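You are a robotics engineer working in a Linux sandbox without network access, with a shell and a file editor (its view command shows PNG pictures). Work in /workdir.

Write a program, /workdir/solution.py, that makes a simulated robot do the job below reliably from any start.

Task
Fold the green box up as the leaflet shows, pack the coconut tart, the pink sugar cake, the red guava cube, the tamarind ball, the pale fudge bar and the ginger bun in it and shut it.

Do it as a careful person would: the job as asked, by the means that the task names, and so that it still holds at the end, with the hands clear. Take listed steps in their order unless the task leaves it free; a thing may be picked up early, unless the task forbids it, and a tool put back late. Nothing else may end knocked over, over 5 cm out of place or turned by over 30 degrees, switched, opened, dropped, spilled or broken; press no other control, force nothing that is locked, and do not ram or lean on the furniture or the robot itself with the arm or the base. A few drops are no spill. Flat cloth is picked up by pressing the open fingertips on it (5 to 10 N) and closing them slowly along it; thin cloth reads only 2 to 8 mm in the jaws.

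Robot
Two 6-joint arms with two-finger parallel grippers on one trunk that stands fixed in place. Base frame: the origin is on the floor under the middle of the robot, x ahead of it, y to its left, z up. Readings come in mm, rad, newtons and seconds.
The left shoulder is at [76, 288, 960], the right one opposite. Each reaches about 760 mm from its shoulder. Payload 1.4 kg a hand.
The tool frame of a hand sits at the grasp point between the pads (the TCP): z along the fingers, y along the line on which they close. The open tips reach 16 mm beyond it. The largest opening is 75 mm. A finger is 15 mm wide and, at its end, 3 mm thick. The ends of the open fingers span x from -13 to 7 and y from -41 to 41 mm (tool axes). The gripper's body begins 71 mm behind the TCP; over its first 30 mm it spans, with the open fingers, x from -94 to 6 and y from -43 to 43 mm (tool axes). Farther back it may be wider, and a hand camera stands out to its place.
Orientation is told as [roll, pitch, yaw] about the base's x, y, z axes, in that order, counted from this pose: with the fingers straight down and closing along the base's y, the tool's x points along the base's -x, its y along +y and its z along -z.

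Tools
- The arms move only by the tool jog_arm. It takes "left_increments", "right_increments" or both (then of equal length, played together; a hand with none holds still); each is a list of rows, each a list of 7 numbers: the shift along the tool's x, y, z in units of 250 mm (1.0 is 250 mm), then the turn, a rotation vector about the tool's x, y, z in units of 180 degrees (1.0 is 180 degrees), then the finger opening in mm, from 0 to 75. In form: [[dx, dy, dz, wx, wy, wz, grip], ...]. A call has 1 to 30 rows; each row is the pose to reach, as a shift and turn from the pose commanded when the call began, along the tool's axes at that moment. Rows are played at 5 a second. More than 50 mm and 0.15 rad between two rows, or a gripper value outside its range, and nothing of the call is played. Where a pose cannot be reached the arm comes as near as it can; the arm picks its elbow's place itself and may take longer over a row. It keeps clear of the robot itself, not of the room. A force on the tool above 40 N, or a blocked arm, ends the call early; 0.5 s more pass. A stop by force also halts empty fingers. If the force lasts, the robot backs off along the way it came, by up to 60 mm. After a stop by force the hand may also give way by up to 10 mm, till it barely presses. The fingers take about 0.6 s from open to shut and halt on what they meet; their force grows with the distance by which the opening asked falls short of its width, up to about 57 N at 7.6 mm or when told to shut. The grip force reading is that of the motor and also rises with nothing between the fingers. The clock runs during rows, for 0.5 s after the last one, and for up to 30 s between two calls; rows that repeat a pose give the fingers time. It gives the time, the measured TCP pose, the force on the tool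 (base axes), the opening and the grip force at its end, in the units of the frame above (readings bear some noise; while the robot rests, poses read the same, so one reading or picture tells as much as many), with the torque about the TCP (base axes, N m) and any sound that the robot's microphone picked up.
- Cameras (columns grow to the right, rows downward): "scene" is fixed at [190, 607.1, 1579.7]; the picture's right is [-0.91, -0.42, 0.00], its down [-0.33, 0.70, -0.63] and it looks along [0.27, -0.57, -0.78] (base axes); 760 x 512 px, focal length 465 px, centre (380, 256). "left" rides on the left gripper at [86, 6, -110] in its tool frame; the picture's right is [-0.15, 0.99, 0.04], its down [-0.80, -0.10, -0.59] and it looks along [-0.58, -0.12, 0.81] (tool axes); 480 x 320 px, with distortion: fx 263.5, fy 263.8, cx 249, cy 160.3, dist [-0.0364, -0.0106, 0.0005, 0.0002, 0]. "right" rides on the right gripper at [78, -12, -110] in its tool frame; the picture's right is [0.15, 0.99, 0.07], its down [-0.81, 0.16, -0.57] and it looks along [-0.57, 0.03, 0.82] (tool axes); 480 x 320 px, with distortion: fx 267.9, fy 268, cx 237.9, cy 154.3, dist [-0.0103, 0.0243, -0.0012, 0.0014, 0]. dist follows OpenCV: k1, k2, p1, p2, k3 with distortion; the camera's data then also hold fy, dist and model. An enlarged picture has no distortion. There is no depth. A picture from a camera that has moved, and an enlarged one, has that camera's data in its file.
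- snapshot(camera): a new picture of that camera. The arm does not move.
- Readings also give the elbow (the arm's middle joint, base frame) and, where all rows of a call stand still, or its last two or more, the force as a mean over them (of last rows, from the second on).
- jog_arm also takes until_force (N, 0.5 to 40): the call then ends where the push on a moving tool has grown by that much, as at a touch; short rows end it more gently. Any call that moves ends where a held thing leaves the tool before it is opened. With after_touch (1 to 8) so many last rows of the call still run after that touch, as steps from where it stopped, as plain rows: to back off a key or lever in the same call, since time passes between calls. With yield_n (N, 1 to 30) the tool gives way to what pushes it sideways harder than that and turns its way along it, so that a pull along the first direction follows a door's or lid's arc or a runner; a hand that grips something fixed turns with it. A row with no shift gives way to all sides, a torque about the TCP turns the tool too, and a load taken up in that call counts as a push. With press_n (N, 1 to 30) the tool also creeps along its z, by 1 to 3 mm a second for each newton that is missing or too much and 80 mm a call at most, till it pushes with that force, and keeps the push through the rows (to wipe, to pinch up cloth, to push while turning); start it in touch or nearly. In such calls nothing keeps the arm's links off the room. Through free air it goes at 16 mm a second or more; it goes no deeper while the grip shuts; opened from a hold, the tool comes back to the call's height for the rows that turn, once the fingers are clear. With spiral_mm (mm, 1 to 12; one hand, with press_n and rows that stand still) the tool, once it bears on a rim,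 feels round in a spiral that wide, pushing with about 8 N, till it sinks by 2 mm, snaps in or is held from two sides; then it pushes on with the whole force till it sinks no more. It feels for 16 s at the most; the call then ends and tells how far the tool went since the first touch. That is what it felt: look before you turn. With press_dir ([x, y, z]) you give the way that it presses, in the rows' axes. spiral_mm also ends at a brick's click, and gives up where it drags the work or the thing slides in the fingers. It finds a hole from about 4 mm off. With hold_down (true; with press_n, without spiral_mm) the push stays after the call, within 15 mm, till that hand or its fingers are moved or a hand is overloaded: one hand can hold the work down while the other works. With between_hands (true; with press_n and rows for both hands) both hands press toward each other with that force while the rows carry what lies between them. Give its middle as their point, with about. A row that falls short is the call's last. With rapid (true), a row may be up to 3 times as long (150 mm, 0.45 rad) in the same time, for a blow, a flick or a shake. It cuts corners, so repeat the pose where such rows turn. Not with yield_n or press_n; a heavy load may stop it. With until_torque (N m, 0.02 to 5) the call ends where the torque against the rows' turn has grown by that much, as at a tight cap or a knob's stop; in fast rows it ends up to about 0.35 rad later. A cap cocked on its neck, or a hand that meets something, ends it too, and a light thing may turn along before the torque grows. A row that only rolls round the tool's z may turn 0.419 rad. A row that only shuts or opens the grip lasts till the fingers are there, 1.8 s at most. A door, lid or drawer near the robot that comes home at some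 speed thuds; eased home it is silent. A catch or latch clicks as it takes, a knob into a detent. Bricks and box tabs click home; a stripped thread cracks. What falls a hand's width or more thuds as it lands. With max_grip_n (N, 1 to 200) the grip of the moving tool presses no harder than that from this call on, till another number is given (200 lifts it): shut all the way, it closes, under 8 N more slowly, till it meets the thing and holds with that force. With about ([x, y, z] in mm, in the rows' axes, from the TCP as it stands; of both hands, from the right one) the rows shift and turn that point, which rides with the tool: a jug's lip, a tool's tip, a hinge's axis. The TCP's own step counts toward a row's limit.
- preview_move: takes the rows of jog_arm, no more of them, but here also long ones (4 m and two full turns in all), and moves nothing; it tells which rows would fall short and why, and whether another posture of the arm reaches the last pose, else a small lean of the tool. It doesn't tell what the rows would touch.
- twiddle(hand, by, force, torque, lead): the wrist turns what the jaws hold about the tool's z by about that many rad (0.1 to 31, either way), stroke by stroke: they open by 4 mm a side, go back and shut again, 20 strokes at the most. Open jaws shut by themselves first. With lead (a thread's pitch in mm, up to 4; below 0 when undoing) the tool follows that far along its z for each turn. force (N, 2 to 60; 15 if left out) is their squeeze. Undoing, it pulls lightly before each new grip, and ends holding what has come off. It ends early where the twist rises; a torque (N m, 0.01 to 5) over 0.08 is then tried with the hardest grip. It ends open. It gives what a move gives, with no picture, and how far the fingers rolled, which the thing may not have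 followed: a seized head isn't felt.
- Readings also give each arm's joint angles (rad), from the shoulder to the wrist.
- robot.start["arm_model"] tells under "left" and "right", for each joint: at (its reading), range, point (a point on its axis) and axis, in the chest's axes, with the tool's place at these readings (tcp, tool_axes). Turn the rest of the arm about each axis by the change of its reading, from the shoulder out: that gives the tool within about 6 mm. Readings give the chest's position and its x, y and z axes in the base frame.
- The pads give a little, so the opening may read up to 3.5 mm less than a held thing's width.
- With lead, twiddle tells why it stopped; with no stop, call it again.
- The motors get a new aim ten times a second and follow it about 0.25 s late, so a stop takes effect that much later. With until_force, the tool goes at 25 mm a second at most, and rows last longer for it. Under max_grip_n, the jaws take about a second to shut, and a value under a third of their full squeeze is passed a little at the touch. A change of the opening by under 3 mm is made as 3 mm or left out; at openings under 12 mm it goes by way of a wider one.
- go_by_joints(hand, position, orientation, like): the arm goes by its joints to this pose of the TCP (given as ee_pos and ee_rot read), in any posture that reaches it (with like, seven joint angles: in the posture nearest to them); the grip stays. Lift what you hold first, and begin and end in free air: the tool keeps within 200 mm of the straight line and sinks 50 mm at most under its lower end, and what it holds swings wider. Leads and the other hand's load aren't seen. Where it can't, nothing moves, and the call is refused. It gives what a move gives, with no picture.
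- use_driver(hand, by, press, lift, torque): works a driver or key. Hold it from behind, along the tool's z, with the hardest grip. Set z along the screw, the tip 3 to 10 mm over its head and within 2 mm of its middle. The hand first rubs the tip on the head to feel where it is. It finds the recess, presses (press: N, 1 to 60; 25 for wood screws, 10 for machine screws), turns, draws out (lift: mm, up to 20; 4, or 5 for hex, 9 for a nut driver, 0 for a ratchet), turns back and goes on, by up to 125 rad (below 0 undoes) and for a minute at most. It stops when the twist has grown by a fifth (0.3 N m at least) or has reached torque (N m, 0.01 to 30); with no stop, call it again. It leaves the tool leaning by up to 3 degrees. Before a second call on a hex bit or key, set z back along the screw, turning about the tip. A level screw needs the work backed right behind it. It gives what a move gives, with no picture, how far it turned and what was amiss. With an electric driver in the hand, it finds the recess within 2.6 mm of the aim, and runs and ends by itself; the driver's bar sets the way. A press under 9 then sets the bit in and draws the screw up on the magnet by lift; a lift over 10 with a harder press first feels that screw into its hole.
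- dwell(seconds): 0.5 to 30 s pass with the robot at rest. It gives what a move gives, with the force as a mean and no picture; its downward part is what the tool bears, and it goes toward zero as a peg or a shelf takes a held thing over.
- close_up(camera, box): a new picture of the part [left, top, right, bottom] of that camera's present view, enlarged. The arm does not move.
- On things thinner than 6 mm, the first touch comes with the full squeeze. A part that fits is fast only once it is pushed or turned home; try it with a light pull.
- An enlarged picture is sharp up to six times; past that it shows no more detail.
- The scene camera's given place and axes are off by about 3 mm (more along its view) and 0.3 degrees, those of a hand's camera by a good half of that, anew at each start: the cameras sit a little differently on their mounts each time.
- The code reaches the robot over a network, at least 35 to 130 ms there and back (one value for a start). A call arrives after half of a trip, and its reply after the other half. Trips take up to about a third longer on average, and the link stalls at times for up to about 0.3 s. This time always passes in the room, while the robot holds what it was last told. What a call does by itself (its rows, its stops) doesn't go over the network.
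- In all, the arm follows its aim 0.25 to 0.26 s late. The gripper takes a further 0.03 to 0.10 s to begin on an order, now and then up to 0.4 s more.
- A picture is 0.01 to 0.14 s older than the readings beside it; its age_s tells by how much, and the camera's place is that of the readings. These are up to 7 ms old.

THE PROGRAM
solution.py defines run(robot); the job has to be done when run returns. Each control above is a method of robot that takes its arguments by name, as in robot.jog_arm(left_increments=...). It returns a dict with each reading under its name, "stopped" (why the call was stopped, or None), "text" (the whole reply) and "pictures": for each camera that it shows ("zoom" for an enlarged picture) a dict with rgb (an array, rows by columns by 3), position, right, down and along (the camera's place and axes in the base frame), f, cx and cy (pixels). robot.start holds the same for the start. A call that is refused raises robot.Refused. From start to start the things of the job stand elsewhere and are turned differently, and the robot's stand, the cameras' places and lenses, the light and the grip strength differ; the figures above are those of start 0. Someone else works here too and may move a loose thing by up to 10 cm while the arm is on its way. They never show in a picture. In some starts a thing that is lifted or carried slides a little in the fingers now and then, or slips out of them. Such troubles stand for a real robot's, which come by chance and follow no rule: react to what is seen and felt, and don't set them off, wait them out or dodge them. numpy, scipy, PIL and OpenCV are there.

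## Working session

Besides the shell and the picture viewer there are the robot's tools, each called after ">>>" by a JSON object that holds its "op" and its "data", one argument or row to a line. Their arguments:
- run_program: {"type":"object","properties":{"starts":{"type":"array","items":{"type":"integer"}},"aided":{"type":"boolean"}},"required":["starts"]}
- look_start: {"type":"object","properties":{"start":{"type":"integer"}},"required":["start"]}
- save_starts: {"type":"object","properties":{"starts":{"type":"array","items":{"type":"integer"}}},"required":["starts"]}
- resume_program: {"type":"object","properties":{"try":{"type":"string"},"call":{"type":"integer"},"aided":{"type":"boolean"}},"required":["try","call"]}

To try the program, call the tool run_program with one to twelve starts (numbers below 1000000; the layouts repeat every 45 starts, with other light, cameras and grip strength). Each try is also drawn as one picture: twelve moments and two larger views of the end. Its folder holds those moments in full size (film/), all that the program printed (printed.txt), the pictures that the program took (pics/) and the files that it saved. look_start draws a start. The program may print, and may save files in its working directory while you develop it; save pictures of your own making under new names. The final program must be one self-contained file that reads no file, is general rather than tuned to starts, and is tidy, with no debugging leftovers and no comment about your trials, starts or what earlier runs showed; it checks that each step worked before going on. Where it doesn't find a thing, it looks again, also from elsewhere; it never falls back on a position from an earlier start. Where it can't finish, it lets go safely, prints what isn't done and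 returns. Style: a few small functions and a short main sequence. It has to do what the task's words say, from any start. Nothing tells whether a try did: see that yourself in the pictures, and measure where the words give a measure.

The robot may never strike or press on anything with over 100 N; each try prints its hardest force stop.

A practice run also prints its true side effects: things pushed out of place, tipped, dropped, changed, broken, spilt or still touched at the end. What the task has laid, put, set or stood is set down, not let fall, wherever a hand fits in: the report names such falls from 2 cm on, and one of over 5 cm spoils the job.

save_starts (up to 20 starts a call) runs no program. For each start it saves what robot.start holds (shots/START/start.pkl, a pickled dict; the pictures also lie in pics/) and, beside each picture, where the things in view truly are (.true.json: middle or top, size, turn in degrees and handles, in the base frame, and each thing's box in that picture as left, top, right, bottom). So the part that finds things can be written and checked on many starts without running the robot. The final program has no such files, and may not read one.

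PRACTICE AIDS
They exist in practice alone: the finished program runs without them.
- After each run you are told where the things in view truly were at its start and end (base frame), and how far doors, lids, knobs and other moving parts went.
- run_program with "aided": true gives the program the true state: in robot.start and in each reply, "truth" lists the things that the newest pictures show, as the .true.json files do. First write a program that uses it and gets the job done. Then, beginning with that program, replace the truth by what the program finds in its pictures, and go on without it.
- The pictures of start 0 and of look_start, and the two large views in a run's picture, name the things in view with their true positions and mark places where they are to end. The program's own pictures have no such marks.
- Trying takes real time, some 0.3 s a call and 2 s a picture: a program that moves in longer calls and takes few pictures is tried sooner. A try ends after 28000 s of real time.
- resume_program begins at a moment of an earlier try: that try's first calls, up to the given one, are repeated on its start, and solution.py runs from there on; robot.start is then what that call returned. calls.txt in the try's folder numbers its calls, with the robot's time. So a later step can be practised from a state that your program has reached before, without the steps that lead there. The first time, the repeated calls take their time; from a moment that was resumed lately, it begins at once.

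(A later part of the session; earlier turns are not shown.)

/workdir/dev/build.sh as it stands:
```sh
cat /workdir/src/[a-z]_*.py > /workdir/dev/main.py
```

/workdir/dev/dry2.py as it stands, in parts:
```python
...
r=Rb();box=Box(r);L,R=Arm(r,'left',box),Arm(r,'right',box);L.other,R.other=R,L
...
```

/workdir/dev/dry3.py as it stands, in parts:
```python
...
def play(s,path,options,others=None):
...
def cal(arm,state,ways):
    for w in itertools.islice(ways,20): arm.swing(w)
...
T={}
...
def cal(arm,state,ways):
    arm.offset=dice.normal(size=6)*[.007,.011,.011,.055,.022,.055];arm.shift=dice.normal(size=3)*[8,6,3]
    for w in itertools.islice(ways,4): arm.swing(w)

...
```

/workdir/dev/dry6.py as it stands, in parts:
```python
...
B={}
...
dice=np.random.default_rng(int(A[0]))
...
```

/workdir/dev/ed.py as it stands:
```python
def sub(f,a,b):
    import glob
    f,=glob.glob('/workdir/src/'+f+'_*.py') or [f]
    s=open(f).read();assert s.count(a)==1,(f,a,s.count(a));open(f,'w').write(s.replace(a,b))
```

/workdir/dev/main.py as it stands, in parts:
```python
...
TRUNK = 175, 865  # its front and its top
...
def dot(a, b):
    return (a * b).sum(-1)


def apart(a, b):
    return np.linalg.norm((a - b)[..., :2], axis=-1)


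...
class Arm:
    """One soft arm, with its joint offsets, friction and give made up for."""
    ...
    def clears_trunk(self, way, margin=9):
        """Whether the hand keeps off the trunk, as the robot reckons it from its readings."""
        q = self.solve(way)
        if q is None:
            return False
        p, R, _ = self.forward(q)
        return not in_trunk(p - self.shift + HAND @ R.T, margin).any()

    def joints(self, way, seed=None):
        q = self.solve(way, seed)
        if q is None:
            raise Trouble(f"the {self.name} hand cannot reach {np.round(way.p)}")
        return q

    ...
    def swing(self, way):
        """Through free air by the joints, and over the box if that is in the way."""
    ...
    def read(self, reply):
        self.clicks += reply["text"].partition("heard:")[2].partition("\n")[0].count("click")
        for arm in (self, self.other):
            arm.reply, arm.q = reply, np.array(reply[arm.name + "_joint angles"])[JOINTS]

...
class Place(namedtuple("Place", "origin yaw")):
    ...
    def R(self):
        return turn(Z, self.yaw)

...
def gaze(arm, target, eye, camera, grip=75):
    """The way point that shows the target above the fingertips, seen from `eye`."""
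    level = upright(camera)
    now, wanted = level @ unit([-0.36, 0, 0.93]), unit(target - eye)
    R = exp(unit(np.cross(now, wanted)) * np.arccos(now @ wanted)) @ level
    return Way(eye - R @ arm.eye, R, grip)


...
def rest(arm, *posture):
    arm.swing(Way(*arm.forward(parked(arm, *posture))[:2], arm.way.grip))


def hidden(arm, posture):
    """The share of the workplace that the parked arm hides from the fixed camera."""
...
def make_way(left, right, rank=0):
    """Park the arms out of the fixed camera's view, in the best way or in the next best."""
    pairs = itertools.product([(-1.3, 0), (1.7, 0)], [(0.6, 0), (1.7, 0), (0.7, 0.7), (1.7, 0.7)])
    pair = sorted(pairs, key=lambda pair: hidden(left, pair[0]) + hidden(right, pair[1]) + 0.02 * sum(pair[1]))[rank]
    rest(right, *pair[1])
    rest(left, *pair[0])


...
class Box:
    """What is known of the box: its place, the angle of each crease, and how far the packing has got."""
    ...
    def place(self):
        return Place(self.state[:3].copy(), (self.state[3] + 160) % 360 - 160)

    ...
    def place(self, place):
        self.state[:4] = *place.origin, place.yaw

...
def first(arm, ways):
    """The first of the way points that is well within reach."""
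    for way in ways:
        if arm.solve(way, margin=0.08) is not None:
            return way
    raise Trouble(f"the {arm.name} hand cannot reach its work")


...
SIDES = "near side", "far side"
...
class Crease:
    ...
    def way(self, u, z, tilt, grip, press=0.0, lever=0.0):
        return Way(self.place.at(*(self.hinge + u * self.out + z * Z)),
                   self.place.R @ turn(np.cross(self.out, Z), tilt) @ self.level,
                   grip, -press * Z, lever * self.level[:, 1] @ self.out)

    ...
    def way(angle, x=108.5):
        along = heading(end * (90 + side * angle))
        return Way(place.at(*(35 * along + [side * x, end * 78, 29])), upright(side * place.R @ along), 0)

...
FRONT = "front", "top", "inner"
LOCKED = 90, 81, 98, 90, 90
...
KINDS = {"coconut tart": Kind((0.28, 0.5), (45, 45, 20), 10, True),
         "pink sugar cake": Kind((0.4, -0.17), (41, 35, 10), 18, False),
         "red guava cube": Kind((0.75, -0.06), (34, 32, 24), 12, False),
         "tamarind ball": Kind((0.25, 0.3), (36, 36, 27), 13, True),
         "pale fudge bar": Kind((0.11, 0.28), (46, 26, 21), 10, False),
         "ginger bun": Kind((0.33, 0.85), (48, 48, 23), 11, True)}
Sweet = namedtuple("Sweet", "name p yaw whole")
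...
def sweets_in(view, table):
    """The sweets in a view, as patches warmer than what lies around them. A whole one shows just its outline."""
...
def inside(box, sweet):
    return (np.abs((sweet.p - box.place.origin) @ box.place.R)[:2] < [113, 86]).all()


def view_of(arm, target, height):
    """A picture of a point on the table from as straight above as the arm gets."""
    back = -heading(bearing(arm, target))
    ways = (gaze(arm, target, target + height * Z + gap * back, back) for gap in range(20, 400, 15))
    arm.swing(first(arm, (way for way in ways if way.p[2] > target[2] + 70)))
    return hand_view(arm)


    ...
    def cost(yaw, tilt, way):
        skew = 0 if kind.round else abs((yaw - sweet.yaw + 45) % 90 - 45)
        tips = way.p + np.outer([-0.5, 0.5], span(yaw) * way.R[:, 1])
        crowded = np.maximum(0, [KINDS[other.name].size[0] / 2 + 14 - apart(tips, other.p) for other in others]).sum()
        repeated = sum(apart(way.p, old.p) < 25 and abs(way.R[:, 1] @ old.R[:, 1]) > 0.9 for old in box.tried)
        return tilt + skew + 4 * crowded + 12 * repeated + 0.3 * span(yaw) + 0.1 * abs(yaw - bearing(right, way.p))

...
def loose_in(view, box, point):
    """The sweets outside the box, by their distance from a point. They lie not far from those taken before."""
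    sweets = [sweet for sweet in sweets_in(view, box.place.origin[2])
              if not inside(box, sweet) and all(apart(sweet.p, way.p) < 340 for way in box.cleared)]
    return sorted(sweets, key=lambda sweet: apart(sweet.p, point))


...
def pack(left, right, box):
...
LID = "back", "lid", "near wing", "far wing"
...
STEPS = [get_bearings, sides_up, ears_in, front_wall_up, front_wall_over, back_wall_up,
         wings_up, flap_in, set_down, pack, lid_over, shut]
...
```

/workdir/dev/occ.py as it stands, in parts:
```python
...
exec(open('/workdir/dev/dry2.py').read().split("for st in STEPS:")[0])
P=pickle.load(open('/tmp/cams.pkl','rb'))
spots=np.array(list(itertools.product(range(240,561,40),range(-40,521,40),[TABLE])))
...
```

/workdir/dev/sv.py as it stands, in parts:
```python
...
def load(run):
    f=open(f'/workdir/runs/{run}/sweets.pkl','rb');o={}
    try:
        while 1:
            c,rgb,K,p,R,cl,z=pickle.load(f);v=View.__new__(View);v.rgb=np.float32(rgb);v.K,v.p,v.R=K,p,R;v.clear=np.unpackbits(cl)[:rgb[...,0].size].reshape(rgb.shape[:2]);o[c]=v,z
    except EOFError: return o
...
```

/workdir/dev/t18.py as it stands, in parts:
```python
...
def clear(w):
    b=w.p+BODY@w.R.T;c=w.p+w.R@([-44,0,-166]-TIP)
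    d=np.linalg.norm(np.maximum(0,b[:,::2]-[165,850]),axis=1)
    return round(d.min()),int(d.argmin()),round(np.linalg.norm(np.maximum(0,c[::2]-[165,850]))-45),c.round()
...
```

View /tmp/m.png

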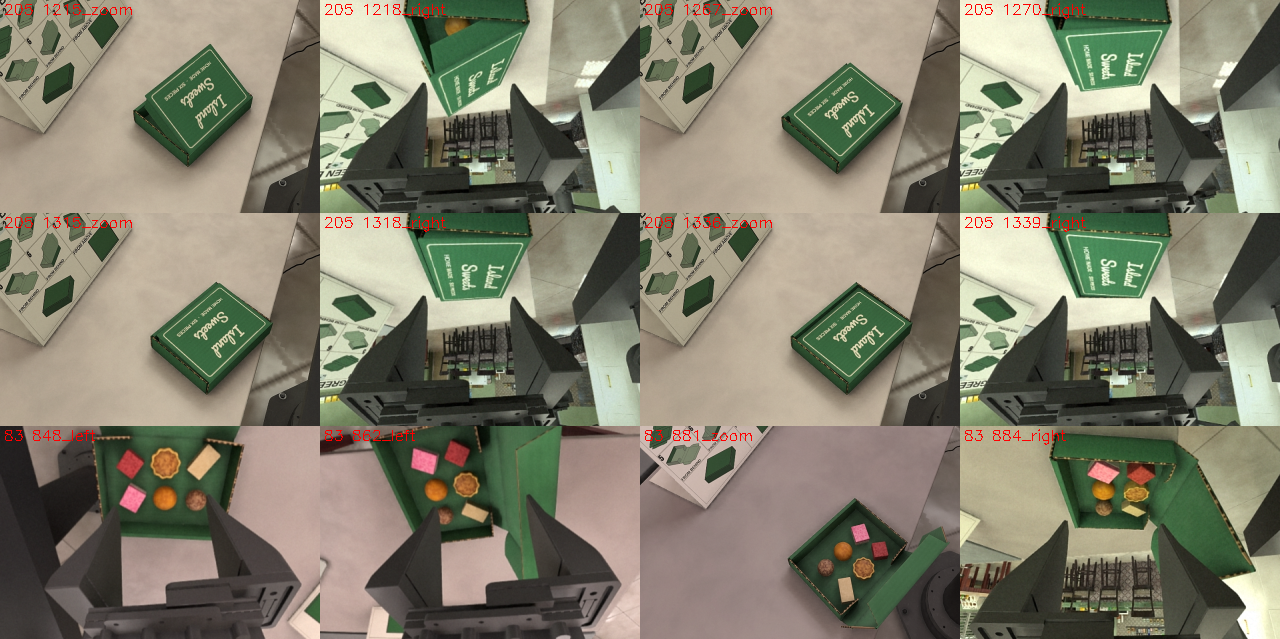

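```bash
cd /workdir/dev && cat > /tmp/e.py <<'EOF'
from ed import sub
sub('c', "1.75 - 1.5 * stoop, 1.25 + 0.5 * stoop, 1.57, 0]", "1.75 - 1.5 * stoop, 1.25, 1.57, 0]")
sub('f', '''    ways = (gaze(arm, target, target + height * Z + gap * back, back) for gap in range(20, 400, 15))
    arm.swing(first(arm, (way for way in ways if way.p[2] > target[2] + 70)))
''', '''    above = target + height * Z + max(0, 245 - target[0]) * X
    ways = (gaze(arm, target, above + gap * back, back) for gap in range(20, 400, 15))
    arm.swing(first(arm, (way for way in ways if way.p[2] > target[2] + 70 and arm.clears_trunk(way))))
''')
sub('f', '''    sweets = [sweet for sweet in sweets_in(view, box.place.origin[2])
              if not inside(box, sweet) and all(''', '''    sweets = [sweet for sweet in sweets_in(view, box.place.origin[2]) if sweet.p[0] > TRUNK[0] + 25
              and not inside(box, sweet) and all(''')
sub('f', '''            near = loose_in(view_of(right, guess.p, 205), box, guess.p)
''', '''            try:
                near = loose_in(view_of(right, guess.p, 205), box, guess.p)
            except Trouble:
                continue
''')
EOF
PYTHONPATH=. python /tmp/e.py && sh build.sh && cat > t.py <<'EOF'
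import sys;sys.argv[1:]=['0','99']
exec(open('/workdir/dev/dry6.py').read())
P=pickle.load(open('/tmp/cams.pkl','rb'));P[194]=json.load(open('/workdir/runs/177_start194/pics/000_scene.json'))['position'];print(P[194])
box.state[:4]=B[43]
for k in range(5):
  for a in L,R: a.offset=k and dice.normal(size=6)*[.007,.011,.011,.055,.022,.055] or 0 if False else dice.normal(size=6)*[.007,.011,.011,.055,.022,.055]*(k>0);a.shift=dice.normal(size=3)*[8,6,3]*(k>0)
  for s in 43,194,91,168,0,41:
    r.start['pictures']['scene']['position']=P[s];rec=dict(m=(99,),did=[]);o=[]
    for rank in range(4): make_way(L,R,rank);o.append((L.aim[0].round(1).item(),*R.aim[:2].round(1).tolist(),round(R.way.p[2])))
    if k==0: print(s,o,rec['m'])
  worst=[]
  for x in 200,215,230,260,300:
    for y in range(-560,121,40):
        if apart(np.array([x,y,0]),R.points[0])<170: continue
        view_of(R,np.array([370,-150,755]),270);rec=dict(m=(99,),did=[])
        try: view_of(R,np.array([x,y,755]),205);worst.append((rec['m'][0],x,y))
        except Trouble: worst.append((-99,x,y))
  print(sorted(worst)[:5])
EOF
sed -i 's/^P=pickle/main.hand_view=lambda a:None\nP=pickle/' t.py; python t.py
```

```text
[-83.5, -476.2, 1629.2]
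43 [(-1.7, -1.7, 0.7, 1016), (-1.7, -0.7, 0.7, 1016), (1.3, -1.7, 0.7, 1016), (1.3, -0.7, 0.7, 1016)] (97, 'swing', 'rest', 'make_way')
194 [(-1.7, -0.7, 0.7, 1016), (-1.7, -1.7, 0.7, 1016), (-1.7, -1.7, -0.0, 979), (-1.7, -0.6, -0.0, 979)] (99,)
91 [(1.3, -0.6, -0.0, 979), (1.3, -0.7, 0.7, 1016), (1.3, -1.7, -0.0, 979), (1.3, -1.7, 0.7, 1016)] (99,)
168 [(-1.7, -0.7, 0.7, 1016), (-1.7, -1.7, 0.7, 1016), (-1.7, -0.6, -0.0, 979), (-1.7, -1.7, -0.0, 979)] (99,)
0 [(1.3, -0.6, -0.0, 979), (-1.7, -0.6, -0.0, 979), (1.3, -0.7, 0.7, 1016), (-1.7, -0.7, 0.7, 1016)] (99,)
41 [(-1.7, -0.6, -0.0, 979), (-1.7, -0.7, 0.7, 1016), (-1.7, -1.7, -0.0, 979), (-1.7, -1.7, 0.7, 1016)] (99,)
[(9, 200, -200), (10, 200, -40), (10, 215, 40), (11, 200, -120), (11, 200, 0)]
[(9, 200, -80), (9, 230, 40), (10, 200, -440), (10, 200, -400), (10, 200, -40)]
[(13, 200, 120), (16, 200, 80), (19, 200, 40), (22, 200, 0), (24, 215, 120)]
[(17, 200, 120), (20, 200, 80), (22, 200, 40), (24, 200, 0), (26, 200, -40)]
[(-99, 200, -440), (-99, 200, -400), (-99, 200, -200), (-99, 200, -160), (-99, 215, -440)]
```

```bash
cd /workdir/dev && cat > /tmp/e.py <<'EOF'
from ed import sub
sub('c', '''    pairs = itertools.product([(-1.3, 0), (1.7, 0)], [(0.6, 0), (1.7, 0), (0.7, 0.7), (1.7, 0.7)])
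    pair = sorted(pairs, key=lambda pair: hidden(left, pair[0]) + hidden(right, pair[1]) + 0.02 * sum(pair[1]))[rank]
''', '''    def cost(pair):
        return hidden(left, pair[0]) + hidden(right, pair[1]) + np.dot([0.02, 0.12], pair[1])

    pairs = itertools.product([(-1.3, 0), (1.7, 0)], [(0.6, 0), (1.7, 0), (0.7, 0.7), (1.7, 0.7)])
    pair = sorted(pairs, key=cost)[rank]
''')
EOF
PYTHONPATH=. python /tmp/e.py && sh build.sh && cat > dry7.py <<'EOF'
import sys;A=sys.argv[1:];sys.argv[1:]=['3',A[0]]
exec(open('/workdir/dev/dry3.py').read().split("for st in STEPS:")[0])
main.hand_view=lambda a:None;main.scene_view=lambda *a:None
Arm.width=property(lambda s:40)
def swing(s,way): s.play([(s.joints(way),way)],{})
Arm.swing=swing
for lay in range(int(A[1]),int(A[2])):
    T.clear()
    for c in('scene','left','right'): T.update({t['name']:Sweet(t['name'],np.array(t['centre']),t['yaw'],True) for t in json.load(open(f'/workdir/shots/{lay}/pics/000_{c}.true.json'))['things'] if t['name'] in KINDS})
    box=L.box=R.box=Box(r);box.state[:4]=365,170,min(s.p[2] for s in T.values())-14,0
    for n,a in zip(FRONT+SIDES+LID+('flap',),LOCKED+(37,0,53,53,98)): box[n]=a
    for a in L,R: cal(a,None,[]);rest(a,.5)
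    try: pack(L,R,box)
    except Trouble as e: print(A[0],lay,e,[f'{f.name}:{f.lineno}' for f in traceback.extract_tb(e.__traceback__)][1:4],[s.p[:2].round().tolist() for s in T.values() if not inside(box,s)],len(T),flush=True)
EOF
time (timeout 200 python dry7.py 1 0 23 & timeout 200 python dry7.py 1 23 45; wait)
```

```text
Traceback (most recent call last):
  File "/workdir/dev/dry7.py", line 13, in <module>
    try: pack(L,R,box)
         ~~~~^^^^^^^^^
  File "/workdir/dev/main.py", line 1546, in pack
    if not fetch(right, box, slot):
           ~~~~~^^^^^^^^^^^^^^^^^^
  File "/workdir/dev/main.py", line 1529, in fetch
    tilt = pick(right, box, sweet, others, choices)
  File "/workdir/dev/main.py", line 1428, in pick
    step = second_look(right, sweet, table)
  File "/workdir/dev/main.py", line 1390, in second_look
    sight, gap = unit(seen.p - view.p), apart(seen.p, sweet.p)
                               ^^^^^^
AttributeError: 'NoneType' object has no attribute 'p'
Traceback (most recent call last):
  File "/workdir/dev/dry7.py", line 13, in <module>
    try: pack(L,R,box)
         ~~~~^^^^^^^^^
  File "/workdir/dev/main.py", line 1546, in pack
    if not fetch(right, box, slot):
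           ~~~~~^^^^^^^^^^^^^^^^^^
  File "/workdir/dev/main.py", line 1529, in fetch
    tilt = pick(right, box, sweet, others, choices)
  File "/workdir/dev/main.py", line 1428, in pick
    step = second_look(right, sweet, table)
  File "/workdir/dev/main.py", line 1390, in second_look
    sight, gap = unit(seen.p - view.p), apart(seen.p, sweet.p)
                               ^^^^^^
AttributeError: 'NoneType' object has no attribute 'p'

real	0m1.408s
user	0m2.485s
sys	0m0.147s
```

```bash
cd /workdir && sh dev/build.sh; cp dev/main.py solution.py; awk 'length>120' solution.py; wc solution.py; python -c "import ast;ast.parse(open('solution.py').read())"; cat dev/build.sh; cat dev/dry7.py
```

```text
 1708 10191 79173 solution.py
cat /workdir/src/[a-z]_*.py > /workdir/dev/main.py
import sys;A=sys.argv[1:];sys.argv[1:]=['3',A[0]]
exec(open('/workdir/dev/dry3.py').read().split("for st in STEPS:")[0])
main.hand_view=lambda a:None;main.scene_view=lambda *a:None
Arm.width=property(lambda s:40)
def swing(s,way): s.play([(s.joints(way),way)],{})
Arm.swing=swing
for lay in range(int(A[1]),int(A[2])):
    T.clear()
    for c in('scene','left','right'): T.update({t['name']:Sweet(t['name'],np.array(t['centre']),t['yaw'],True) for t in json.load(open(f'/workdir/shots/{lay}/pics/000_{c}.true.json'))['things'] if t['name'] in KINDS})
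    box=L.box=R.box=Box(r);box.state[:4]=365,170,min(s.p[2] for s in T.values())-14,0
    for n,a in zip(FRONT+SIDES+LID+('flap',),LOCKED+(37,0,53,53,98)): box[n]=a
    for a in L,R: cal(a,None,[]);rest(a,.5)
    try: pack(L,R,box)
    except Trouble as e: print(A[0],lay,e,[f'{f.name}:{f.lineno}' for f in traceback.extract_tb(e.__traceback__)][1:4],[s.p[:2].round().tolist() for s in T.values() if not inside(box,s)],len(T),flush=True)
```

```bash
cd /workdir && diff -r /tmp/src_176 src | head -150
```

```text
diff -r /tmp/src_176/c_cal.py src/c_cal.py
48c48
<     return arm.offset + [swivel * outward, stoop, 1.75 - 1.5 * stoop, 1.25 + 0.5 * stoop, 1.57, 0]
---
>     return arm.offset + [swivel * outward, stoop, 1.75 - 1.5 * stoop, 1.25, 1.57, 0]
66a67,69
>     def cost(pair):
>         return hidden(left, pair[0]) + hidden(right, pair[1]) + np.dot([0.02, 0.12], pair[1])
> 
68c71
<     pair = sorted(pairs, key=lambda pair: hidden(left, pair[0]) + hidden(right, pair[1]) + 0.02 * sum(pair[1]))[rank]
---
>     pair = sorted(pairs, key=cost)[rank]
diff -r /tmp/src_176/f_pack.py src/f_pack.py
84,85c84,86
<     ways = (gaze(arm, target, target + height * Z + gap * back, back) for gap in range(20, 400, 15))
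<     arm.swing(first(arm, (way for way in ways if way.p[2] > target[2] + 70)))
---
>     above = target + height * Z + max(0, 245 - target[0]) * X
>     ways = (gaze(arm, target, above + gap * back, back) for gap in range(20, 400, 15))
>     arm.swing(first(arm, (way for way in ways if way.p[2] > target[2] + 70 and arm.clears_trunk(way))))
218,219c219,220
<     sweets = [sweet for sweet in sweets_in(view, box.place.origin[2])
<               if not inside(box, sweet) and all(apart(sweet.p, way.p) < 340 for way in box.cleared)]
---
>     sweets = [sweet for sweet in sweets_in(view, box.place.origin[2]) if sweet.p[0] > TRUNK[0] + 25
>               and not inside(box, sweet) and all(apart(sweet.p, way.p) < 340 for way in box.cleared)]
227c228,231
<             near = loose_in(view_of(right, guess.p, 205), box, guess.p)
---
>             try:
>                 near = loose_in(view_of(right, guess.p, 205), box, guess.p)
>             except Trouble:
>                 continue
```

```bash
cd /workdir/dev && (timeout 200 python dry3.py 2 1 & timeout 200 python dry3.py 43 2 & timeout 200 python dry2.py 14 & wait) 2>&1 | tail -20; python -m pyflakes ../solution.py 2>&1 | head
```

```text
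get_bearings 46 {}
sides_up 93 {'z': (20, 'sides_up:959>fold_up:885')}
ears_in 46 {'z': (29, 'ears_in:1030>hold_down:998'), 'hands': (33, 'ears_in:1033>ear_in:1016')}
front_wall_up 22 {}
front_wall_over 44 {}
back_wall_up 12 {}
wings_up 92 {}
flap_in 53 {'z': (34, 'flap_in:1238>fold_up:885')}
set_down 11 {}
pack 117 {}
lid_over 9 {}
shut 194 {'plate': (21, 'shut:1657>wings_in:1610')}
python3.13: No module named pyflakes
```

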